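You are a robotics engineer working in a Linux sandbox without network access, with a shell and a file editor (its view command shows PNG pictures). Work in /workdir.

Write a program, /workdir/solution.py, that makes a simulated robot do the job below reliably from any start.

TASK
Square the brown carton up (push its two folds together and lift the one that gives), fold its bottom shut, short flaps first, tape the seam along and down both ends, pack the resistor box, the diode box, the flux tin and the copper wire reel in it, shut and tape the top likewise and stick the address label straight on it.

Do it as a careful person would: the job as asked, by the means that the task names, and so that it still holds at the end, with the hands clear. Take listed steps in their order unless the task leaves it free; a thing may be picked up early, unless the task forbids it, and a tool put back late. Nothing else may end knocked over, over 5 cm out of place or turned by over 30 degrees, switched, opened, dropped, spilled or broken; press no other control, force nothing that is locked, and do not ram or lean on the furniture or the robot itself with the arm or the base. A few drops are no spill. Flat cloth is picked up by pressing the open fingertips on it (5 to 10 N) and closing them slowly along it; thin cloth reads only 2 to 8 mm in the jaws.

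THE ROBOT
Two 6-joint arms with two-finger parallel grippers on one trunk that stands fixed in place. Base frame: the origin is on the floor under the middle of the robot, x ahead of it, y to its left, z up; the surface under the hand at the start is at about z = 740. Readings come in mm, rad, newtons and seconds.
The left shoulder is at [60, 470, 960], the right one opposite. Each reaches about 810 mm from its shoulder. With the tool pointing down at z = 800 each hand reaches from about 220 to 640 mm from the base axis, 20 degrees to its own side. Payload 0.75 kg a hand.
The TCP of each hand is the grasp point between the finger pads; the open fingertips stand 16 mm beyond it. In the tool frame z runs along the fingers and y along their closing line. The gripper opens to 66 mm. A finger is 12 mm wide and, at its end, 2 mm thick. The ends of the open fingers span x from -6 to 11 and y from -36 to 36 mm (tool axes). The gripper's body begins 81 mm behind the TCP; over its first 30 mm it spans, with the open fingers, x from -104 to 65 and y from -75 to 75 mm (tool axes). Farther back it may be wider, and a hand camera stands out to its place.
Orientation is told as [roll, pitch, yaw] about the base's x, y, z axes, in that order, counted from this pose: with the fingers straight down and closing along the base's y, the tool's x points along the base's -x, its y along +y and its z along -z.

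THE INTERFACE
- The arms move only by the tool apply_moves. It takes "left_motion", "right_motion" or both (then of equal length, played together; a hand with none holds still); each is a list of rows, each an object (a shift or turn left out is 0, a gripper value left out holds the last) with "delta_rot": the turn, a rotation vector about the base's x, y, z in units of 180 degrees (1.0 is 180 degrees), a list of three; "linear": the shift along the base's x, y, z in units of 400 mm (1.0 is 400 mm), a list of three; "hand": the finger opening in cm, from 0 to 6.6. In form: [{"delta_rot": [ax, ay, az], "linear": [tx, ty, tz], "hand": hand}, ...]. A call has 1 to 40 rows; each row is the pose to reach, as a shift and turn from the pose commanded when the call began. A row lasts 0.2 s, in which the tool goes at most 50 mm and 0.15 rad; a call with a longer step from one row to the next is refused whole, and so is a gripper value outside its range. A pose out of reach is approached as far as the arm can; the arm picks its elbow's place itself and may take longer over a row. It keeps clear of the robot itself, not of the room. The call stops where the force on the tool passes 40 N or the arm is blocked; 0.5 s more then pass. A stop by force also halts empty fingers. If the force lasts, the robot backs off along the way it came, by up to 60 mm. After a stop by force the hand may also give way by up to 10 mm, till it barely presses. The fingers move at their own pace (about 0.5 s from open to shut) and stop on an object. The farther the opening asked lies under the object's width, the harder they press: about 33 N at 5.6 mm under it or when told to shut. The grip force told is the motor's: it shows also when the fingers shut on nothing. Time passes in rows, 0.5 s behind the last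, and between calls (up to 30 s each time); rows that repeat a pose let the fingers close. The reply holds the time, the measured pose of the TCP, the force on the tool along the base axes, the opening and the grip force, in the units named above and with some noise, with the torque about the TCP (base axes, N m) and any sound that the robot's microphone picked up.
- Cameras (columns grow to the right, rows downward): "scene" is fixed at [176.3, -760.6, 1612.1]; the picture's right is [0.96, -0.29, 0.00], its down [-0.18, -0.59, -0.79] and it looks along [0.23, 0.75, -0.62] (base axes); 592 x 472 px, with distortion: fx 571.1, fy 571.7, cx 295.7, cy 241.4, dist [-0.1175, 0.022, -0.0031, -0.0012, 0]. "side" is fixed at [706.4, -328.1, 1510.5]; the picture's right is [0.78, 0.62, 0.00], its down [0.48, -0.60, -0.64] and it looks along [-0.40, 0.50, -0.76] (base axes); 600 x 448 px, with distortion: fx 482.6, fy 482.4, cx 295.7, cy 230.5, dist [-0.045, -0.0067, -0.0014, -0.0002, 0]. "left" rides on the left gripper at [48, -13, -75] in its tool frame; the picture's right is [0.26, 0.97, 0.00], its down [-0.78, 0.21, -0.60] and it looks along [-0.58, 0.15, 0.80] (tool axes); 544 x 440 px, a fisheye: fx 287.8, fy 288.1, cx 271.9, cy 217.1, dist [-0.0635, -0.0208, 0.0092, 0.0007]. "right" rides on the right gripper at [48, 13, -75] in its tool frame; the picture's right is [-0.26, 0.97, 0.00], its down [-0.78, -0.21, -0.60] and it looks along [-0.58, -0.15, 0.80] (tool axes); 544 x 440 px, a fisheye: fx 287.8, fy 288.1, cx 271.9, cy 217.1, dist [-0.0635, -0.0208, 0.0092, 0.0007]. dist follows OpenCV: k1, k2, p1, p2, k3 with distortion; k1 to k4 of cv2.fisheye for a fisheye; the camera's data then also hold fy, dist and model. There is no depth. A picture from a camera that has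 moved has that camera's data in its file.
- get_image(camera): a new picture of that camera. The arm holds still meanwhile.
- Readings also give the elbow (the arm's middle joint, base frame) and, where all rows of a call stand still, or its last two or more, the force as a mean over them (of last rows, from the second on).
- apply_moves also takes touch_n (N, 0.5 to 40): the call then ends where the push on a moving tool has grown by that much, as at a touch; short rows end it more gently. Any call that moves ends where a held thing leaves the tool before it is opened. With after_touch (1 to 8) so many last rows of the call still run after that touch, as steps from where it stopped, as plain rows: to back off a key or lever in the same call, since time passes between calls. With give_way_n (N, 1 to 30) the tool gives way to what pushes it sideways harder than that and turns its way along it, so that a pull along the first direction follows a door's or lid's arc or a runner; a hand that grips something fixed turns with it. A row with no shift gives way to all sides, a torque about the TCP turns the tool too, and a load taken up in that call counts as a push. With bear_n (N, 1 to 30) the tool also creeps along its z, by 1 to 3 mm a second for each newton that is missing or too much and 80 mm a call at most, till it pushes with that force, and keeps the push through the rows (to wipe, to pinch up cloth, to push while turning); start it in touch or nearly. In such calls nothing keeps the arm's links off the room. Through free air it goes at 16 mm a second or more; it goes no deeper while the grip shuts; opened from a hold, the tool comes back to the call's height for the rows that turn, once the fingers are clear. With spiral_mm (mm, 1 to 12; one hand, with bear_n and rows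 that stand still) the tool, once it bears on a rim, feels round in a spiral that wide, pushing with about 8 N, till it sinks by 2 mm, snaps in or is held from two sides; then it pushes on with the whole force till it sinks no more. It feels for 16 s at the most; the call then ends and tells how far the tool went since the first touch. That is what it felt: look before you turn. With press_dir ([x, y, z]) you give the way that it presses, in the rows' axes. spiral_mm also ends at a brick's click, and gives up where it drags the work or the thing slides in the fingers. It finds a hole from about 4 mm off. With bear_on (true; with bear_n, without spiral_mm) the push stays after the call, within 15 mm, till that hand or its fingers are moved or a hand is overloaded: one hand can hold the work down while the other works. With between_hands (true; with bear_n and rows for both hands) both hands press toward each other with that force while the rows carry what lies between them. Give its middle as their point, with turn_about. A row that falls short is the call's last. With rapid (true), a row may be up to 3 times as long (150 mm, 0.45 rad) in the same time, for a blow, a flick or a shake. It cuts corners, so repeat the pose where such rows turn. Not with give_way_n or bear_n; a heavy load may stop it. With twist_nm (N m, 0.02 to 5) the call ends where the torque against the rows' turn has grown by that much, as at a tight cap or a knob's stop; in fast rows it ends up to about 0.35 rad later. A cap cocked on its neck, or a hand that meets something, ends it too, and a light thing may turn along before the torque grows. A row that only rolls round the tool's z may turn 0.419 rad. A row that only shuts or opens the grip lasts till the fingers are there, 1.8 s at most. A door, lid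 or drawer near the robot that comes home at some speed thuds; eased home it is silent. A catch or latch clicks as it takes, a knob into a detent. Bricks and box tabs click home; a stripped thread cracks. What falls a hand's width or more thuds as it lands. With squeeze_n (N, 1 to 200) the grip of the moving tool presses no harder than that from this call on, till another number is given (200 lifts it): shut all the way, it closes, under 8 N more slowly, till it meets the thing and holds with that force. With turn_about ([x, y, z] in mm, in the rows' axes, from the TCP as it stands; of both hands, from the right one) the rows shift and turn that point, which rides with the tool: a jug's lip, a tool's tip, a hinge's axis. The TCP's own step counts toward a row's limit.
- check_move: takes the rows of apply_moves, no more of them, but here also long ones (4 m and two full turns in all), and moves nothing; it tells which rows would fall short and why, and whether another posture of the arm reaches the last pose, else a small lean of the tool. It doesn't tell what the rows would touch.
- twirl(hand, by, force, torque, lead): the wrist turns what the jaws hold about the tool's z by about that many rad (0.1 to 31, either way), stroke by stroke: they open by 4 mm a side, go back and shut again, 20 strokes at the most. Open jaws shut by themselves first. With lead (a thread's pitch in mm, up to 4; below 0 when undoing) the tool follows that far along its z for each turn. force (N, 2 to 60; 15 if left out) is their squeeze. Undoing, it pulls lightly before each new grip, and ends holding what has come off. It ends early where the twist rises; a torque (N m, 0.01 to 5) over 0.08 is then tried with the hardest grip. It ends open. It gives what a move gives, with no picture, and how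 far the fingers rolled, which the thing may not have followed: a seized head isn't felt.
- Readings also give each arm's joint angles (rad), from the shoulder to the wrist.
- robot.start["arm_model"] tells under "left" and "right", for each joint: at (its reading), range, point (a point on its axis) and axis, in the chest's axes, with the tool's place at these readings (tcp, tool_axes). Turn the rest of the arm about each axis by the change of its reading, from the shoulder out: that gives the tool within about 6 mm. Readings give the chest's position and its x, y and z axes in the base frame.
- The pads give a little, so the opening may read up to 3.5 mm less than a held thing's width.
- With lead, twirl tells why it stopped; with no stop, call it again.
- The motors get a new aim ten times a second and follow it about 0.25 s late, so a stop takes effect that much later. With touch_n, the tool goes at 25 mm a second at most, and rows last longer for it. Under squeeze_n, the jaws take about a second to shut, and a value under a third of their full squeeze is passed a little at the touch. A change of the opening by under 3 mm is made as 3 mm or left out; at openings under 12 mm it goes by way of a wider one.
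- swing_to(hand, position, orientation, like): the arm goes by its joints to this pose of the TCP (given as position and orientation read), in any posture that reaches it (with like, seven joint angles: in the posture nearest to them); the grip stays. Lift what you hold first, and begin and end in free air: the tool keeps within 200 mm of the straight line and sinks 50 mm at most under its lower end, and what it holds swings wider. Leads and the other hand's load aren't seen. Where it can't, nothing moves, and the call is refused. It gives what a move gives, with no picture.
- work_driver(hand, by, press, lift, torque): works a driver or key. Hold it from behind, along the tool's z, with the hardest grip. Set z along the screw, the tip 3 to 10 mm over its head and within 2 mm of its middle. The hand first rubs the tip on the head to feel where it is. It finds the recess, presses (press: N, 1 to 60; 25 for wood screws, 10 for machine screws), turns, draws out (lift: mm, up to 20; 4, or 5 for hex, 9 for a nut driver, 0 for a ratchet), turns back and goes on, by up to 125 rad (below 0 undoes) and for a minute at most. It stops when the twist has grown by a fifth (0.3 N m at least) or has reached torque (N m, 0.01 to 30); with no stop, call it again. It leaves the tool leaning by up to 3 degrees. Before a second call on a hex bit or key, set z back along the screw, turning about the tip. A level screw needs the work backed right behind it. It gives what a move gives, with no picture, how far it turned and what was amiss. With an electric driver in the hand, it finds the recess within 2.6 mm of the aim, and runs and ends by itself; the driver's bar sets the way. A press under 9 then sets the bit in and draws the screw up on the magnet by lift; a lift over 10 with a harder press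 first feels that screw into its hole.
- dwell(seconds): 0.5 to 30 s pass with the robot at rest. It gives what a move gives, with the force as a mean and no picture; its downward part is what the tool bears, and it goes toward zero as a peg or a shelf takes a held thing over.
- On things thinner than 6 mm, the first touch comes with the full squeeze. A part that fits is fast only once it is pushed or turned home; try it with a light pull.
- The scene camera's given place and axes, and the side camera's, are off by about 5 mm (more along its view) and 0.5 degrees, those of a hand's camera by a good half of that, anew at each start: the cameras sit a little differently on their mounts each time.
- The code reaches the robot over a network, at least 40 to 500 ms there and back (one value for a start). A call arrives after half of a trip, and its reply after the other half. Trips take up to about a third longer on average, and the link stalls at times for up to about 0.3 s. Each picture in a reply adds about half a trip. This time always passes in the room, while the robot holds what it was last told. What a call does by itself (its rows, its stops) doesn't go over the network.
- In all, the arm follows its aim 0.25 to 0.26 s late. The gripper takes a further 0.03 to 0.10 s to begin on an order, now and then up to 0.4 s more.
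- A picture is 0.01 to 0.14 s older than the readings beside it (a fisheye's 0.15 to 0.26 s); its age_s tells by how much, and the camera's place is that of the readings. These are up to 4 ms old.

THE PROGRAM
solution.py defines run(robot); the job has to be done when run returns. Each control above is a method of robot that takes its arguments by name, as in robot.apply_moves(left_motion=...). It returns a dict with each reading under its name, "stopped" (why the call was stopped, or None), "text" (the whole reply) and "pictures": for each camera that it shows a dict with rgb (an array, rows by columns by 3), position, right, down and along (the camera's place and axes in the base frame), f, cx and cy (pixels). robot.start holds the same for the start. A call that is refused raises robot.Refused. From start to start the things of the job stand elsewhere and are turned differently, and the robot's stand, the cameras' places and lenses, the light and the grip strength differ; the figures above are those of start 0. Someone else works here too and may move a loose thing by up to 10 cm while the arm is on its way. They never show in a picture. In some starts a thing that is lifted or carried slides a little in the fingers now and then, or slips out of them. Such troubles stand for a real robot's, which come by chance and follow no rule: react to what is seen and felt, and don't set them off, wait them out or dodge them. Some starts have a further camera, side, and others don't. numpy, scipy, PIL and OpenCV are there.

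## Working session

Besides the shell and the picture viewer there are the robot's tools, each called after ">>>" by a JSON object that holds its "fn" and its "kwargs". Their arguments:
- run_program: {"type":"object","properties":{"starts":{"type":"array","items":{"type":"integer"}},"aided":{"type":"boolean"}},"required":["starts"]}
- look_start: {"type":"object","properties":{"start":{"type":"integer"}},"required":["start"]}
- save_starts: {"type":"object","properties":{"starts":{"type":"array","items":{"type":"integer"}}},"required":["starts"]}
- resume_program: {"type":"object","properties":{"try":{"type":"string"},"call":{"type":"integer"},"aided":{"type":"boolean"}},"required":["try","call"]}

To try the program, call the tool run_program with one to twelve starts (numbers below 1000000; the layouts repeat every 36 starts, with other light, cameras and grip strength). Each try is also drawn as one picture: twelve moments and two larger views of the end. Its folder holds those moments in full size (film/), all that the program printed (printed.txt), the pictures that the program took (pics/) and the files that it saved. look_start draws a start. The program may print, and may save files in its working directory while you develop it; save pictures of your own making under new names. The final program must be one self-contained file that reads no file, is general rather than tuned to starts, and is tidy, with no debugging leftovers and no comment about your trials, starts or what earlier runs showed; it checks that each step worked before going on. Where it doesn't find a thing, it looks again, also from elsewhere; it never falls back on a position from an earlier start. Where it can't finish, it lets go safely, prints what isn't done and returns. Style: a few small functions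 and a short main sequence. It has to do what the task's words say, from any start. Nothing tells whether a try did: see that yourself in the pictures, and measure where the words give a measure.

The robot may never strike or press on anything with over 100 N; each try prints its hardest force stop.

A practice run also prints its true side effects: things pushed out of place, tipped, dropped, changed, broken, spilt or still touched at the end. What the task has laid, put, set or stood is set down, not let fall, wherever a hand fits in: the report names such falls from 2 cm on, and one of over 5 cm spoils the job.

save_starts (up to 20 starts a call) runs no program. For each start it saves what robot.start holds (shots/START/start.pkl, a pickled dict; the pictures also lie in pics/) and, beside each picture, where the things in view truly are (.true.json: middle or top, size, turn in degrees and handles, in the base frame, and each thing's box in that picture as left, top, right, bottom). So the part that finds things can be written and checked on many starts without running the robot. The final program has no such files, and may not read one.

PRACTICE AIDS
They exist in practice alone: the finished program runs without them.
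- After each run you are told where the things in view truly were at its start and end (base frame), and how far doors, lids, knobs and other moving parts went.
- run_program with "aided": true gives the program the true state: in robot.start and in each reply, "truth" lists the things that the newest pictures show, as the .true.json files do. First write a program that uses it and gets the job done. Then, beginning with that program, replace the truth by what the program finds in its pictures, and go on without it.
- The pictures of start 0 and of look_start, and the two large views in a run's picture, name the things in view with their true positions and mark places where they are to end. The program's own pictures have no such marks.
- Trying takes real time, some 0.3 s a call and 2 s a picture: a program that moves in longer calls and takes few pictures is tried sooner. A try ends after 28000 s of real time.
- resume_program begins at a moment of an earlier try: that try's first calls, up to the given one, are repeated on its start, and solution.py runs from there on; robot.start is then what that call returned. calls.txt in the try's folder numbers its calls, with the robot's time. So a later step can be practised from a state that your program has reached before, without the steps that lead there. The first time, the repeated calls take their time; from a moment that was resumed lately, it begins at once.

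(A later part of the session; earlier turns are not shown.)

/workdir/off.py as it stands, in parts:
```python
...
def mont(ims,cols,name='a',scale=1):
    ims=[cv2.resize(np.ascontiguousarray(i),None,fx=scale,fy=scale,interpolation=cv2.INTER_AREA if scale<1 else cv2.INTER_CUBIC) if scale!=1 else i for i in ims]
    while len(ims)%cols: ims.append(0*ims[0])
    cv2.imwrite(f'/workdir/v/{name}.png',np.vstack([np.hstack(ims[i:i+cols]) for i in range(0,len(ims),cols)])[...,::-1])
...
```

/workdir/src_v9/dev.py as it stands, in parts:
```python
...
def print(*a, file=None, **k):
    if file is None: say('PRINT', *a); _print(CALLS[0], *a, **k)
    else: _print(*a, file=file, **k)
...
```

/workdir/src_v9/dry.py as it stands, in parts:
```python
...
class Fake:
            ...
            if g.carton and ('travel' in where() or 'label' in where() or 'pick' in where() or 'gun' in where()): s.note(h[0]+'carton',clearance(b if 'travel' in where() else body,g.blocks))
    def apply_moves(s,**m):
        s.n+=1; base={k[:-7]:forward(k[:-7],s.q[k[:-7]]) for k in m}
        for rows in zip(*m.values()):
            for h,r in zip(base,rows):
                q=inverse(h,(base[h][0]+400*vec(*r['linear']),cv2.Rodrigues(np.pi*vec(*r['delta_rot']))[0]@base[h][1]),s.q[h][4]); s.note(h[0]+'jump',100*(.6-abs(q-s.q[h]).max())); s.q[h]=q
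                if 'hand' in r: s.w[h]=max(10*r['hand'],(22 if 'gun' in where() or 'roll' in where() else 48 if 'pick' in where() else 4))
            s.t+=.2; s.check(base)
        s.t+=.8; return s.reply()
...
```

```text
truly, at the start (base frame, mm): resistor box middle [314.0, 34.0, 755.0], turned -155.0 degrees; brown carton inside top [334.0, 362.0, 818.0], turned -82.0 degrees; diode box middle [443.0, 73.0, 754.0], turned -96.0 degrees; flux tin middle [428.0, -26.0, 753.0], turned 62.0 degrees; copper wire reel middle [306.0, -54.0, 756.0], turned 167.0 degrees; address label middle [555.0, 65.0, 815.0], turned -79.0 degrees; brown carton left bottom flap middle [289.0, 391.0, 748.0], turned to 0.0 degrees (shut 90.0, open 0.0); brown carton left wall middle [373.0, 403.0, 748.0], turned to 2.0 degrees (shut 90.0, open 0.0); brown carton front bottom flap middle [290.0, 355.0, 742.0], turned to 0.0 degrees (shut 90.0, open 0.0); brown carton left top flap middle [457.0, 415.0, 748.0], turned to 0.0 degrees (shut 90.0, open 0.0); red tape gun middle [424.0, 594.0, 769.0], turned -4.0 degrees; brown carton front top flap middle [466.0, 380.0, 742.0], turned to 0.0 degrees (shut 90.0, open 0.0); wiring chart middle [687.0, -340.0, 894.0], turned -90.0 degrees; brown carton back bottom flap middle [311.0, 207.0, 751.0], turned to 0.0 degrees (shut 90.0, open 0.0); brown carton back wall middle [399.0, 219.0, 751.0], turned to 178.0 degrees (shut 90.0, open 0.0); brown carton back top flap middle [487.0, 232.0, 751.0], turned to 0.0 degrees (shut 90.0, open 0.0)
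truly, at the end (base frame, mm): resistor box middle [593.0, 193.0, 755.0], turned -91.0 degrees; brown carton inside top [334.0, 363.0, 818.0], turned -82.0 degrees; diode box middle [511.0, -66.0, 769.0], turned -32.0 degrees; flux tin middle [459.0, -67.0, 753.0], turned 63.0 degrees; copper wire reel middle [306.0, -54.0, 756.0], turned 167.0 degrees; address label middle [555.0, 65.0, 815.0], turned -79.0 degrees; black banana plug middle [329.0, -142.0, 746.0], turned 90.0 degrees; blue banana plug middle [391.0, -139.0, 746.0], turned 90.0 degrees; green banana plug middle [298.0, -175.0, 746.0], turned 90.0 degrees; red banana plug middle [360.0, -177.0, 746.0], turned 90.0 degrees; yellow banana plug middle [422.0, -173.0, 746.0], turned 90.0 degrees; brown carton back top flap middle [487.0, 233.0, 751.0], turned to 0.0 degrees (shut 90.0, open 0.0); brown carton back wall middle [399.0, 220.0, 751.0], turned to 178.0 degrees (shut 90.0, open 0.0); brown carton right wall middle [403.0, 185.0, 744.0], turned to 2.0 degrees (shut 90.0, open 0.0); brown carton right bottom flap middle [319.0, 174.0, 744.0], turned to -0.0 degrees (shut 90.0, open 0.0); brown carton front top flap middle [466.0, 381.0, 742.0], turned to 0.0 degrees (shut 90.0, open 0.0)
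truly, parts that move: brown carton left bottom flap turns from 90 (shut) to 0 (open) degrees: 0 at the start, 0 to 0 on the way, 0 at the end; brown carton left wall turns from 90 (shut) to 0 (open) degrees: 2 at the start, 2 to 2 on the way, 2 at the end; brown carton front bottom flap turns from 90 (shut) to 0 (open) degrees: 0 at the start, 0 to 0 on the way, 0 at the end; brown carton left top flap turns from 90 (shut) to 0 (open) degrees: 0 at the start, 0 to 0 on the way, 0 at the end; brown carton front top flap turns from 90 (shut) to 0 (open) degrees: 0 at the start, 0 to 0 on the way, 0 at the end; brown carton back bottom flap turns from 90 (shut) to 0 (open) degrees: 0 at the start, 0 to 0 on the way, 0 at the end; brown carton back wall turns from 90 (shut) to 0 (open) degrees: 178 at the start, 178 to 178 on the way, 178 at the end; brown carton back top flap turns from 90 (shut) to 0 (open) degrees: 0 at the start, 0 to 0 on the way, 0 at the end
move the diode box out of the way: the diode box is not to be seen
move the diode box out of the way: the diode box is not to be seen
move the diode box out of the way: the diode box is not to be seen
move the diode box out of the way: the diode box is not to be seen
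Not done: move the diode box out of the way, and all that comes after it.

start 4191: the program ran to its end; ended at 1587 s after 824 calls; force stops 0; side effects: none; picture: runs/155_start4191/film.png
truly, at the start (base frame, mm): resistor box middle [300.0, -3.0, 755.0], turned 63.0 degrees; brown carton inside top [414.0, 323.0, 818.0], turned -98.0 degrees; diode box middle [398.0, -7.0, 754.0], turned -88.0 degrees; flux tin middle [393.0, -95.0, 753.0], turned 74.0 degrees; copper wire reel middle [286.0, -109.0, 756.0], turned -88.0 degrees; address label middle [504.0, -40.0, 815.0], turned -86.0 degrees; brown carton left bottom flap middle [380.0, 364.0, 748.0], turned to 0.0 degrees (shut 90.0, open 0.0); brown carton left wall middle [464.0, 352.0, 748.0], turned to 2.0 degrees (shut 90.0, open 0.0); brown carton front bottom flap middle [371.0, 330.0, 742.0], turned to 0.0 degrees (shut 90.0, open 0.0); brown carton left top flap middle [548.0, 339.0, 748.0], turned to 0.0 degrees (shut 90.0, open 0.0); red tape gun middle [436.0, 544.0, 769.0], turned -1.0 degrees; brown carton front top flap middle [546.0, 304.0, 742.0], turned to 0.0 degrees (shut 90.0, open 0.0); label feeder middle [530.0, -39.0, 777.0], turned -86.0 degrees; blue banana plug middle [341.0, -188.0, 746.0], turned 90.0 degrees; brown carton back bottom flap middle [349.0, 181.0, 751.0], turned to 0.0 degrees (shut 90.0, open 0.0); black banana plug middle [279.0, -191.0, 746.0], turned 90.0 degrees
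truly, at the end (base frame, mm): brown carton middle [426.0, 125.0, 792.0], turned -147.0 degrees; resistor box middle [376.0, 146.0, 761.0], turned 125.0 degrees; diode box middle [430.0, 171.0, 760.0], turned -54.0 degrees; flux tin middle [329.0, 208.0, 759.0], turned -110.0 degrees; copper wire reel middle [374.0, 236.0, 762.0], turned 139.0 degrees; address label middle [399.0, 161.0, 845.0], turned -56.0 degrees; red banana plug middle [310.0, -226.0, 746.0], turned 90.0 degrees; green banana plug middle [248.0, -224.0, 746.0], turned 90.0 degrees; black banana plug middle [279.0, -191.0, 746.0], turned 90.0 degrees; yellow banana plug middle [372.0, -222.0, 746.0], turned 90.0 degrees; blue banana plug middle [341.0, -188.0, 746.0], turned 90.0 degrees; brown carton back top flap middle [357.0, 218.0, 843.0], turned to 90.1 degrees (shut 90.0, open 0.0); brown carton left top flap middle [443.0, 227.0, 836.0], turned to 95.2 degrees (shut 90.0, open 0.0); brown carton back wall middle [336.0, 250.0, 792.0], turned to 92.6 degrees (shut 90.0, open 0.0); red tape gun middle [436.0, 539.0, 769.0], turned 0.0 degrees; brown carton front top flap middle [405.0, 157.0, 843.0], turned to 90.5 degrees (shut 90.0, open 0.0)
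truly, parts that move: brown carton left bottom flap turns from 90 (shut) to 0 (open) degrees: 0 at the start, 0 to 161.8 on the way, 89.7 at the end; brown carton left wall turns from 90 (shut) to 0 (open) degrees: 2 at the start, 2 to 135 on the way, 87.4 at the end; brown carton front bottom flap turns from 90 (shut) to 0 (open) degrees: 0 at the start, -0.5 to 90.5 on the way, 90 at the end; brown carton left top flap turns from 90 (shut) to 0 (open) degrees: 0 at the start, -6.8 to 163.7 on the way, 95.2 at the end; brown carton front top flap turns from 90 (shut) to 0 (open) degrees: 0 at the start, -94.1 to 90.5 on the way, 90.5 at the end; brown carton back bottom flap turns from 90 (shut) to 0 (open) degrees: 0 at the start, -7.5 to 90.5 on the way, 90 at the end; brown carton right bottom flap turns from 90 (shut) to 0 (open) degrees: -0 at the start, -0 to 160.5 on the way, 89.7 at the end; brown carton right wall turns from 90 (shut) to 0 (open) degrees: 2 at the start, 2 to 135 on the way, 87.4 at the end

start 4192: the program ran to its end; ended at 1633 s after 844 calls; force stops 0; side effects: none; picture: runs/155_start4192/film.png
truly, at the start (base frame, mm): resistor box middle [337.0, 94.0, 755.0], turned -112.0 degrees; brown carton inside top [427.0, 410.0, 818.0], turned -100.0 degrees; diode box middle [450.0, 80.0, 754.0], turned 122.0 degrees; flux tin middle [446.0, -62.0, 753.0], turned 159.0 degrees; copper wire reel middle [327.0, -60.0, 756.0], turned -68.0 degrees; address label middle [561.0, -16.0, 815.0], turned -116.0 degrees; brown carton left bottom flap middle [393.0, 451.0, 748.0], turned to 0.0 degrees (shut 90.0, open 0.0); brown carton front bottom flap middle [383.0, 418.0, 742.0], turned to 0.0 degrees (shut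 90.0, open 0.0); brown carton left wall middle [477.0, 437.0, 748.0], turned to 2.0 degrees (shut 90.0, open 0.0); brown carton back bottom flap middle [357.0, 270.0, 751.0], turned to 0.0 degrees (shut 90.0, open 0.0); brown carton back wall middle [444.0, 254.0, 751.0], turned to 178.0 degrees (shut 90.0, open 0.0); wiring chart middle [688.0, -340.0, 894.0], turned -90.0 degrees; brown carton right bottom flap middle [355.0, 235.0, 744.0], turned to -0.0 degrees (shut 90.0, open 0.0); brown carton left top flap middle [560.0, 422.0, 748.0], turned to 0.0 degrees (shut 90.0, open 0.0); red tape gun middle [445.0, 603.0, 769.0], turned -1.0 degrees; brown carton front top flap middle [558.0, 386.0, 742.0], turned to 0.0 degrees (shut 90.0, open 0.0)
truly, at the end (base frame, mm): brown carton middle [420.0, 128.0, 792.0], turned -145.0 degrees; resistor box middle [367.0, 145.0, 762.0], turned -54.0 degrees; brown carton inside top [376.0, 191.0, 748.0], turned -145.0 degrees; diode box middle [422.0, 174.0, 760.0], turned 127.0 degrees; flux tin middle [309.0, 199.0, 760.0], turned -39.0 degrees; copper wire reel middle [362.0, 239.0, 762.0], turned -177.0 degrees; address label middle [393.0, 162.0, 845.0], turned -54.0 degrees; green banana plug middle [298.0, -174.0, 746.0], turned 90.0 degrees; red banana plug middle [360.0, -176.0, 746.0], turned 90.0 degrees; brown carton back top flap middle [348.0, 219.0, 843.0], turned to 90.1 degrees (shut 90.0, open 0.0); black banana plug middle [329.0, -141.0, 746.0], turned 90.0 degrees; brown carton left top flap middle [435.0, 231.0, 835.0], turned to 96.6 degrees (shut 90.0, open 0.0); yellow banana plug middle [422.0, -172.0, 746.0], turned 90.0 degrees; blue banana plug middle [391.0, -138.0, 746.0], turned 90.0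 degrees; brown carton back wall middle [326.0, 250.0, 792.0], turned to 92.5 degrees (shut 90.0, open 0.0); brown carton left wall middle [465.0, 254.0, 792.0], turned to 87.5 degrees (shut 90.0, open 0.0)
truly, parts that move: brown carton left bottom flap turns from 90 (shut) to 0 (open) degrees: 0 at the start, 0 to 164.8 on the way, 89.7 at the end; brown carton front bottom flap turns from 90 (shut) to 0 (open) degrees: 0 at the start, -2.3 to 90.5 on the way, 90 at the end; brown carton left wall turns from 90 (shut) to 0 (open) degrees: 2 at the start, 2 to 135 on the way, 87.5 at the end; brown carton back bottom flap turns from 90 (shut) to 0 (open) degrees: 0 at the start, -6.5 to 90.6 on the way, 90 at the end; brown carton back wall turns from 90 (shut) to 0 (open) degrees: 178 at the start, 45 to 178 on the way, 92.5 at the end; brown carton right bottom flap turns from 90 (shut) to 0 (open) degrees: -0 at the start, -0 to 168.2 on the way, 89.7 at the end; brown carton left top flap turns from 90 (shut) to 0 (open) degrees: 0 at the start, -6.2 to 163.7 on the way, 96.6 at the end; brown carton front top flap turns from 90 (shut) to 0 (open) degrees: 0 at the start, -98.7 to 90.5 on the way, 90.5 at the end
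move the diode box out of the way: stopped in row 5 (left hand): the held thing left the tool; the commanded pose is now the measured one
```

```bash
cd /workdir && ls runs/155_start4190/pics | grep png | sort -n | tr '\n' ' '; echo; sed -n 202,282p src/p4_steps.py; sed -n 1,66p src/p4_steps.py
```

```text
000_left.png 000_right.png 000_scene.png 000_side.png 007_right.png 010_right.png 014_right.png 018_right.png 022_right.png 026_right.png 030_right.png 036_right.png 040_right.png 045_left.png 049_left.png 052_left.png 056_left.png 060_left.png 064_left.png 068_left.png 073_left.png 077_left.png 082_left.png 086_left.png 092_left.png 097_left.png 099_right.png 103_right.png 106_right.png 111_left.png 113_right.png 118_left.png 142_left.png 144_right.png 160_left.png 162_right.png 167_left.png 192_left.png 194_right.png 198_left.png 200_right.png 205_left.png 207_right.png 214_left.png 216_right.png 218_left.png 220_right.png 225_left.png 227_right.png 231_left.png 233_right.png 240_left.png 242_right.png 244_left.png 246_right.png 251_left.png 253_right.png 257_left.png 259_right.png 266_left.png 268_right.png 270_left.png 272_right.png 277_left.png 279_right.png 283_left.png 285_right.png 


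def put_good_back(g):
    if g.taken:
        (arm, pose), g.taken = g.taken, None
        if arm.width() > 20:
            arm.rise(950)
            set_down(arm, pose, 110)


def flat_spot(g):
    """Where the flat carton is opened: as far left as the tape gun leaves room for a finger."""
    return Place((368, min(g.gun.p[1] - 280, 288), 745), 0)


def in_the_way(g, points):
    """Whether any point lies under the flat carton, the finger at its right fold or the standing carton."""
    x, y = (points - flat_spot(g).point(0, -185, 0))[:, :2].T
    corner = 46 + 0.3 * abs(points[:, 0] - 342)
    return np.any(((y > -12) | (abs(x) < 22) & (y > -62) | (points[:, 1] > corner)) & (x < 185))


def is_awkward(g, name):
    """Whether a good is in the way, or hard to take for the left hand, which is to pack it."""
    good = g.known[name]
    return in_the_way(g, outline(good, 0)) or best_grasp(LEFT, good, fixtures(g))[0] < 0


def parking_spot(g, hands, good, toward, others):
    """A hand and the free spot nearest to a point where it can put a good and the left hand can take it."""
    spots = [Place(g.corner + (x, y, good.p[2]), yaw, **good.shape) for x in range(32, 360, 7)
             for y in range(32, 330, 7) for yaw in (-90, -60, -120, -30, 0, 30)]
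    packing = g.carton.shape['closed']
    for spot in sorted(spots, key=lambda spot: norm(spot.p[:2] - toward) + abs(spot.yaw + 80) / 8):
        rim = np.vstack([outline(spot, 5), spot.p])
        balls = np.c_[rim, np.zeros(len(rim))]
        if ((rim > g.corner).all() and (packing or not in_the_way(g, rim)) and clearance(balls, others) > 3
                and clearance(balls, g.blocks) > 20
                and best_grasp(LEFT, spot, others if packing else fixtures(g))[0] > 5):
            for hand in hands:
                if best_grasp(hand, spot, others)[0] > 0:
                    return hand, spot
    return None, None


@step('move the {} out of the way')
def park(g, name, toward=None):
    """Returns False if there is no room for the good as yet."""
    find_goods(g)
    draw_out(g, name)
    good, others = g.known[name], obstacles(g, name)
    room = {hand: min(best_grasp(hand, good, others)[0], 4) for hand in HANDS}
    hands = [hand for hand in HANDS if room[hand] > max(room.values()) - 2]
    hand, spot = parking_spot(g, hands, good, toward or (good.p[0], -150), others)
    if spot and (norm(spot.p - good.p) > 8 or is_awkward(g, name)):
        pick(g, g.arms[hand], name)
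        set_down(g.arms[hand], grasp(spot, *best_grasp(hand, spot, others)[1:]), 110)
        require(norm(find_good(g, name).p - spot.p) < 15, 'it is not where it was put')
    return bool(spot)


@step('find the things')
def find_things(g):
    g.gun_home = find_gun(g)
    find_carton(g)
    find_label(g)
    g.corner = np.min([find_good(g, name).p for name in GOODS], axis=0) * (1, 1, 0) - (48, 50, 0)


def clear_table(g):
    """Park the goods that are in the way, and move the others closer together if they need the room."""
    find_things(g)
    for toward in ((480, -150), (480, -20), (280, -150), (480, -150)):
        for other in sorted(GOODS, key=lambda name: norm(g.known[name].p[:2] - toward)):
            if all([park(g, name) for name in GOODS if is_awkward(g, name)]):
                return
            park(g, other, toward)
    raise Unfinished('make room for the carton')


# ---------------------------------------------------------------- squaring up


# ---------------------------------------------------------------- steps that check themselves

def require(condition, complaint):
    if not condition:
        raise Setback(complaint)


def withdraw(g):
    """Put back the tape gun or a good if one is held, let go of all else and lift both hands clear."""
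    for act in (put_gun_back, put_good_back, release, release):
        try:
            act(g)
            if act is release:
                return
        except Setback as why:
            print(f'while letting go: {why}')


def release(g):
    g.carton, g.survey = g.carton and g.carton.shifted(), None
    g.holding.clear()
    for arm in g.arms.values():
        arm.anchor()
        arm.weight = 0
        if arm.gauge()(arm.q) < 10:
            arm.grip(min(OPEN, arm.width() + 15))
            p, R = arm.goal
            arm.go((p - 35 * R[:, 2] + 5 * Z, R), (p - 50 * R[:, 2] + 60 * Z, R), mm=10)
        if arm.q[4] < 0:
            arm.rise(980)
            arm.swing(REST[arm.hand], 1)


def step(name, tries=4):
    """Make a function a step of the job, which is begun afresh after a setback."""
    def decorate(act):
        def attempt(g, *arguments):
            for _ in range(tries):
                try:
                    return act(g, *arguments)
                except Setback as why:
                    print(f'{name.format(*arguments)}: {why}')
                    withdraw(g)
            raise Unfinished(name.format(*arguments))
        return attempt
    return decorate


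@step('calibrate the arms')
def calibrate(g):
    views = []
    for hand, poses in CALIBRATION.items():
        for pose in poses:
            g.travel({hand: (vec(*pose[:3]), aim(*pose[3:]))}, OPEN)
            views.append(photograph(g.arms[hand]))
    errors, share = fit_errors(views)
    require(share > 0.25, 'the pictures do not agree')
    for arm, error in zip(g.arms.values(), errors):
        own = [view for view in views if view.hand == arm.hand]
        arm.offsets, arm.mount = np.split(error, 2)
        arm.blind = blind_spots(own)
        arm.table = table_colour(own, arm.blind)
        arm.anchor()
```

View /workdir/runs/155_start4190/film.png

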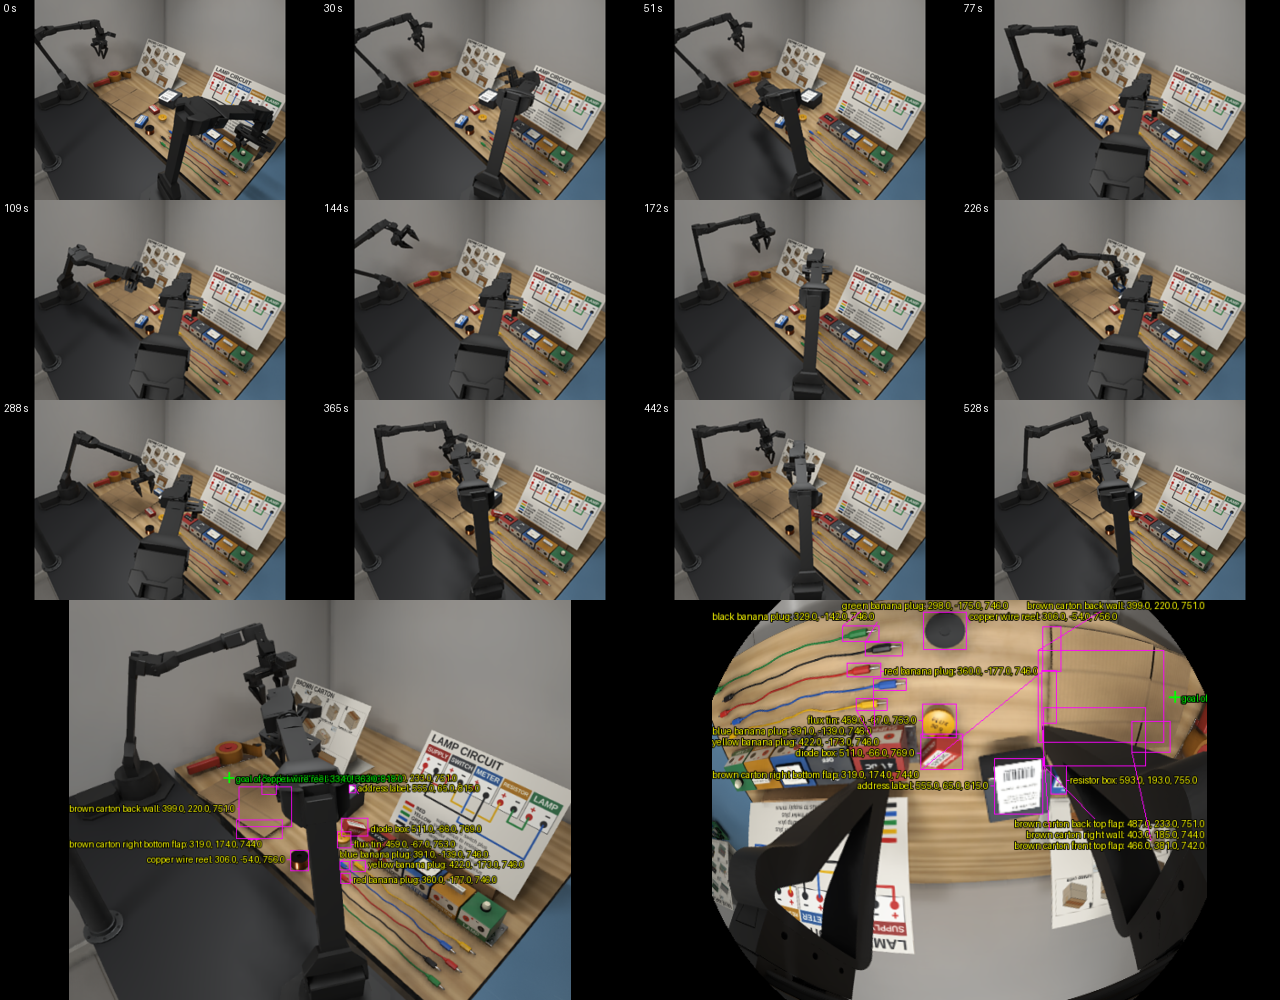

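```bash
cd /workdir && python3 - <<'E'
import cv2, numpy as np
from q import *
ims=[]
for f in ['113_right','118_left','144_right','160_left','162_right','167_left','192_left','194_right','200_right']:
    a=cv2.imread(f'runs/155_start4190/pics/{f}.png')[...,::-1]
    im=cv2.resize(a,(470,380)); cv2.putText(im,f,(2,14),0,.5,(0,255,0),1); ims.append(im)
mont(ims,3)
E
awk 'NR>=100 && NR<=196' runs/155_start4190/calls.txt | tr '\n' ';' | sed 's/apply_moves/am/g'; echo; grep -n "def find_good" -B2 -A42 src/p3c_look.py
```

```text
100 216.2 s am;101 217.0 s am;102 218.1 s am;103 219.6 s am;104 221.2 s am;105 225.2 s am;106 226.5 s am;107 227.6 s am;108 229.9 s am;109 231.5 s am;110 233.0 s am;111 234.3 s am;112 236.7 s am;113 240.6 s am;114 241.8 s dwell;115 241.9 s get_image;116 243.2 s dwell;117 243.4 s get_image;118 256.8 s am;119 259.1 s am;120 260.7 s am;121 261.8 s am;122 263.1 s am;123 264.0 s am;124 264.8 s am;125 265.9 s am;126 267.8 s am;127 269.2 s am;128 271.6 s am;129 275.4 s am;130 276.6 s dwell;131 276.8 s get_image;132 278.0 s dwell;133 278.2 s get_image;134 285.3 s am;135 287.6 s am;136 288.7 s dwell;137 288.9 s get_image;138 291.5 s am;139 292.6 s am;140 293.7 s am;141 294.5 s am;142 295.4 s am;143 296.2 s am;144 297.3 s am;145 298.8 s am;146 300.4 s am;147 304.4 s am;148 305.8 s am;149 306.8 s am;150 307.9 s am;151 309.0 s am;152 310.0 s am;153 312.4 s am;154 314.9 s am;155 316.4 s am;156 317.6 s am;157 319.9 s am;158 323.9 s am;159 325.0 s dwell;160 325.2 s get_image;161 326.4 s dwell;162 326.6 s get_image;163 333.6 s am;164 335.9 s am;165 337.1 s dwell;166 337.3 s get_image;167 338.5 s dwell;168 338.7 s get_image;169 346.3 s am;170 349.4 s am;171 350.6 s dwell;172 350.7 s get_image;173 352.0 s dwell;174 352.1 s get_image;175 361.9 s swing_to;176 362.8 s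 swing_to;177 365.1 s am;178 367.4 s am;179 368.6 s dwell;180 368.7 s get_image;181 370.0 s dwell;182 370.2 s get_image;183 378.7 s dwell;184 378.8 s get_image;185 380.1 s dwell;186 380.2 s get_image;187 387.2 s am;188 389.6 s am;189 390.8 s dwell;190 390.9 s get_image;191 392.3 s dwell;192 392.4 s get_image;193 400.1 s am;194 403.4 s am;195 404.6 s dwell;196 404.7 s get_image;
48-
49-
50:def find_good(g, name, arm=None):
51-    """Look for a good as it lay last, and then in the same pictures for a box that has rolled over."""
52-    length, width, height = size = g.known[name].shape['size'] if name in g.known else GOODS[name]
53-    sizes = [size, (length, height, width)] if length > width else [size]
54-    series = itertools.tee(itertools.chain([[look(arm)]] if arm else [], survey(g)))
55-    attempts = ((size, views) for size, pictures in zip(sizes, series) for views in pictures)
56-    g.known[name] = first_found(name, lambda attempt: fit_good(name, *attempt), attempts)
57-    return g.known[name]
58-
59-
60:def find_goods(g):
61-    for name in g.known:
62-        find_good(g, name)
63-
64-
65-def unpacked(g):
66-    """Strike off the goods that are seen in the carton, and return the rest."""
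67-    views = next(looks(g, {LEFT: (find_carton(g).point(0, 0, -20), 260, -40, 0)}))
68-    g.known = {name: good for name, good in g.known.items() if not fit_packed(g, name, views)}
69-    return g.known
70-
71-
72-def find_label(g):
73-    """Look toward the label, and once more if it was not in the middle of the picture."""
74-    for _ in range(2):
75-        point = g.label.p if g.label else vec(555, 0, TABLE + 75)
76-        g.label = first_found('label', lambda views: fit_label(g, views), looks(g, {RIGHT: (point, 300, 45, 20)}))
77-        if norm(g.label.p - point) < 25:
78-            break
79-    return g.label
80-
81-
82-def find_stuck_label(g):
83-    sights = {LEFT: (g.carton.point(0, -30, 55), 270, -50, 0)}
84-    return first_found('label', lambda views: fit_stuck(g, views), looks(g, sights))
85-
86-
87-def find_gun(g):
88-    near = g.gun.p if g.gun else vec(450, 560, 770)
89-    asides = (-45, -30, 0), (100, -70, 0), (20, -170, 0)
90-    attempts = (looks(g, {LEFT: (near + aside, 330, 15, 5)}) for aside in asides)
91-    g.gun = first_found('tape gun', lambda views: fit_gun(g, views), itertools.chain.from_iterable(attempts))
92-    return g.gun
93-
94-
95-def find_gun_in_hand(g):
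96-    views = (prepare(photograph(g.left), g.left.blind & False, g.left.table) for _ in range(2))
97-    g.grip = first_found('tape gun', lambda view: fit_grip(g, view), views)
98-    return g.grip
99-
100-
101-def find_carton(g):
102-    """Refine the carton as it is expected, unless it was seen and not touched since."""
```

View /workdir/v/a.png

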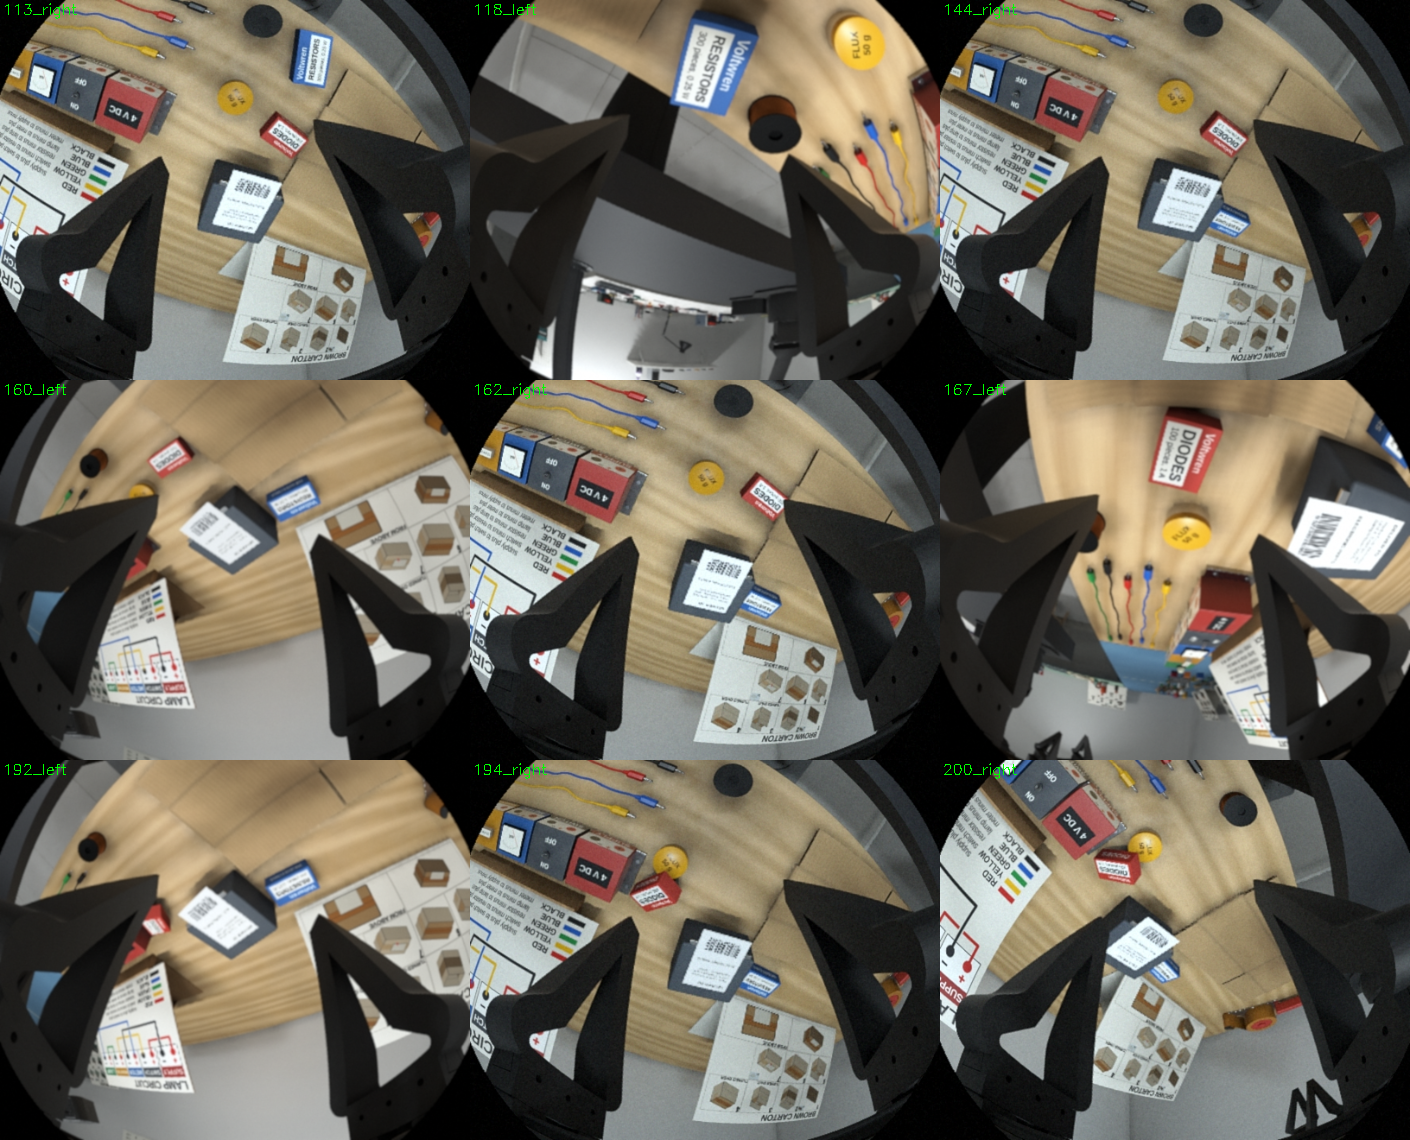

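```bash
cd /workdir && cat q.py | head -60; sed -n 1,49p src/p3c_look.py; grep -n "def fit_good" -B45 -A45 src/p3b_fit.py; cat runs/155_start4190/pics/167_left.json
```

```text
from off import *
import json
def loader(d):
    def load(n):
        j=json.load(open(d+n+'.json')); v=View.__new__(View); v.hand=n.split('_')[1]
        v.rgb=cv2.imread(d+n+'.png')[...,::-1].copy(); v.focal=vec(j['f'],j['fy']); v.centre=vec(j['cx'],j['cy']); v.lens=vec(*j['dist'])
        v.p=vec(*j['position']); v.R=np.transpose([j[k] for k in('right','down','along')]); v.tool=(v.p,v.R); return v
    return load


# ---------------------------------------------------------------- looking for things

CAMERA, CLEAR_SIGHT = vec(48, 0, -75), turn(Y, -14) @ Z


def viewpoint(arm, point, distance, heading, tilt):
    """A free pose, near the one wished for, whose camera has the point clear of the fingers."""
    room = arm.gauge()

    def pose(way):
        return at(point, aim(heading + way[0], tilt + way[1]), CAMERA + (distance + way[2]) * CLEAR_SIGHT)

    ways = itertools.product((0, -15, 15, -30, 30), (0, -10, 10, 20), (0, 50))
    return pose(max(ways, key=lambda way: min(room(inverse(arm.hand, pose(way))), 35) - norm(way) / 8))


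def look(arm):
    return prepare(photograph(arm), arm.blind, arm.table)


def looks(g, sights):
    """Pictures of the free hands from their sights, and then from elsewhere, as long as asked for."""
    for shift in (0, 30, -30):
        hands = [hand for hand in sights if hand not in g.holding]
        for hand in hands:
            point, distance, heading, tilt = sights[hand]
            pose = viewpoint(g.arms[hand], point, distance + abs(shift), heading + shift, tilt)
            g.arms[hand].travel(pose, OPEN)
        yield [look(g.arms[hand]) for hand in hands]


def first_found(name, fit, attempts):
    for views in attempts:
        place = fit(views)
        if place is not None:
            return place
    raise Setback(f'the {name} is not to be seen')


def survey(g):
    """Looks at the right part of the table; the last one serves as long as nothing is touched."""
    if g.survey:
        yield g.survey
    for g.survey in looks(g, {LEFT: (vec(480, 130, TABLE), 430, -50, 10), RIGHT: (vec(410, -20, TABLE), 380, 45, 0)}):
        yield g.survey


173-    for level, kept in rounds:
174-        best = best_of(score, ways, level, kept)[:, None]
175-        near = np.hstack([best, best + rng.normal(size=(len(best), 16 + 60 // kept, len(step))) * step * BLURS[level]])
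176-        ways = near[range(len(best)), score(np.vstack(near), level).sum(0).reshape(len(best), -1).argmax(1)]
177-    return ways[0]
178-
179-
180-ROUNDS = (0, 40), (1, 40), (1, 20), (2, 10), (2, 5), (3, 2), (3, 1), (3, 1)
181-
182-
183-def round_about(way, spread, count):
184-    return np.vstack([way, way + np.random.default_rng(0).uniform(-1, 1, (count, len(way))) * spread])
185-
186-
187-def placed(points, ways, z):
188-    """Points of a thing for each of its ways (x, y, yaw) to stand."""
189-    R = Rotation.from_euler('z', ways[:, 2:], degrees=True).as_matrix()
190-    moved = points.reshape(-1, 3) @ R.transpose(0, 2, 1) + np.c_[ways[:, :2], np.full(len(ways), z)][:, None]
191-    return moved.reshape(len(ways), *points.shape)
192-
193-
194-def in_hand(points, ways):
195-    """Points of the gun in the tool frame, for each way (its angle, the TCP's place on it) to hold it."""
196-    R = Rotation.from_euler('y', ways[:, :1], degrees=True).as_matrix() @ DOWN
197-    return ((points.reshape(-1, 3) - ways[:, None, 1:]) @ R.transpose(0, 2, 1)).reshape(len(ways), *points.shape)
198-
199-
200-def locate(pattern, views, low, high, yaws, least=0.7, **shape):
201-    """The place between two level corners where a pattern fits, or None."""
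202-    score = pattern_score(pattern, views, lambda points, ways: placed(points, ways, low[2]))
203-    grid = np.mgrid[low[0]:high[0]:7, low[1]:high[1]:7, :1].reshape(3, -1).T
204-    ways = best_of(score, np.vstack([grid + (0, 0, yaw) for yaw in yaws]), 0, 1500)
205-    way = search(score, ways, vec(0.6, 0.6, np.ptp(yaws) ** 0.5 / 20), ROUNDS[1:])
206-    if score(way[None], 3).max() > least:
207-        return Place((*way[:2], low[2]), way[2], **shape)
208-
209-
210-def locate_good(name, size, views, low, high, floor):
211-    length, width, height = size
212-    yaws = range(-180, 180, 20) if length > width else [0]
213-    places = (locate(pattern, views, (*low, floor + height / 2), high, yaws, least, size=size)
214-              for pattern, least in good_patterns(name, size))
215-    return next(filter(None, places), None)
216-
217-
218:def fit_good(name, size, views):
219-    return locate_good(name, size, views, (230, -200), (720, 420), TABLE)
220-
221-
222-def fit_packed(g, name, views):
223-    middle = g.carton.p[:2]
224-    return locate_good(name, g.known[name].shape['size'], views, middle - (100, 70), middle + (100, 70), TABLE + 8)
225-
226-
227-def fit_label(g, views):
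228-    return locate(LABEL, views, (450, -150, TABLE + 75), (680, 220), range(-30, 31, 10), 0.85)
229-
230-
231-def fit_stuck(g, views):
232-    top = g.carton.point(0, 0, 55)
233-    return locate(LABEL, views, top - (80, 80, 0), top + (80, 80, 0), g.carton.yaw + np.arange(-30, 31, 10), 0.6)
234-
235-
236-def fit_gun(g, views):
237-    """The gun with its face up (1), down (-1) or to one side (0), or None."""
238-    if not g.gun:
239-        return locate(GUN, views, (300, 380, TABLE + 29), (650, 700), range(-40, 41, 8), 1, face=1)
240-    for pattern, height, least, face in ((GUN, 29, 1, 1), (UPSET_GUN, 27, 0.85, -1),
241-                                         (tipped_gun(-48), 53, 0.8, 0), (tipped_gun(20), 53, 0.8, 0)):
242-        gun = locate(pattern, views, (280, 280, TABLE + height), (680, 700), range(-180, 180, 10), least, face=face)
243-        if gun:
244-            return gun
245-
246-
247-def fit_grip(g, view):
248-    """The angle that the gun has swung by in the jaws, and its roller in the tool frame."""
249-    p, R = view.tool
250-    score = pattern_score(HELD_GUN, [view], lambda points, ways: p + in_hand(points, ways) @ R.T)
251-    way = search(score, round_about(vec(112, -105, -18, -3), (30, 25, 2, 16), 6000), vec(0.2, 0.4, 0.15, 0.3), ROUNDS)
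252-    if score(way[None], 3).max() > 0.7:
253-        return way[0], in_hand(ROLLER, way[None])[0]
254-
255-
256-# ---------------------------------------------------------------- fitting the carton
257-
258-def in_sight(eye, pieces, blocks):
259-    """The pieces that no block hides from an eye."""
260-    p, R, half = map(np.array, zip(*blocks))
261-    start, way = (eye - p)[:, None] @ R, (pieces.mean(1) - eye) @ R + 1e-9
262-    reach = (half[:, None] - 0.3) / abs(way)
263-    enter, leave = (-start / way - reach).max(2), (-start / way + reach).min(2)
{"position": [396.2, 165.6, 940.0], "right": [0.9877, 0.1515, -0.0395], "down": [0.1184, -0.558, 0.8213], "along": [0.1024, -0.8158, -0.5691], "f": 287.8, "cx": 271.9, "cy": 217.1, "fy": 288.1, "dist": [-0.0635, -0.0208, 0.0092, 0.0007], "model": "fisheye", "age_s": 0.178}
```

```bash
cd /workdir && python3 - <<'E'
import cv2, numpy as np, glob
from q import *
fs=sorted(glob.glob('runs/155_start4186/pics/*_right.png'),key=lambda f:int(f.split('/')[-1].split('_')[0]))
print([f.split('/')[-1][:-10] for f in fs])
fs=[f for f in fs if 600<int(f.split('/')[-1].split('_')[0])<800]
ims=[]
for f in fs[:20]:
    a=cv2.imread(f)[...,::-1][0:220,20:400]
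    im=cv2.resize(a,(380,220)); cv2.putText(im,f.split('/')[-1],(2,14),0,.5,(0,255,0),1); ims.append(im)
mont(ims,4)
E
```

```text
['000', '007', '010', '014', '018', '022', '026', '030', '036', '040', '100', '104', '107', '114', '119', '143', '162', '211', '223', '227', '238', '241', '287', '304', '319', '356', '362', '369', '457', '463', '478', '497', '516', '527', '539', '542', '551', '579', '588', '613', '619', '628', '656', '666', '702', '707', '731', '737', '767', '776', '804', '820', '834', '849', '865', '878', '892', '974', '980', '983']
```

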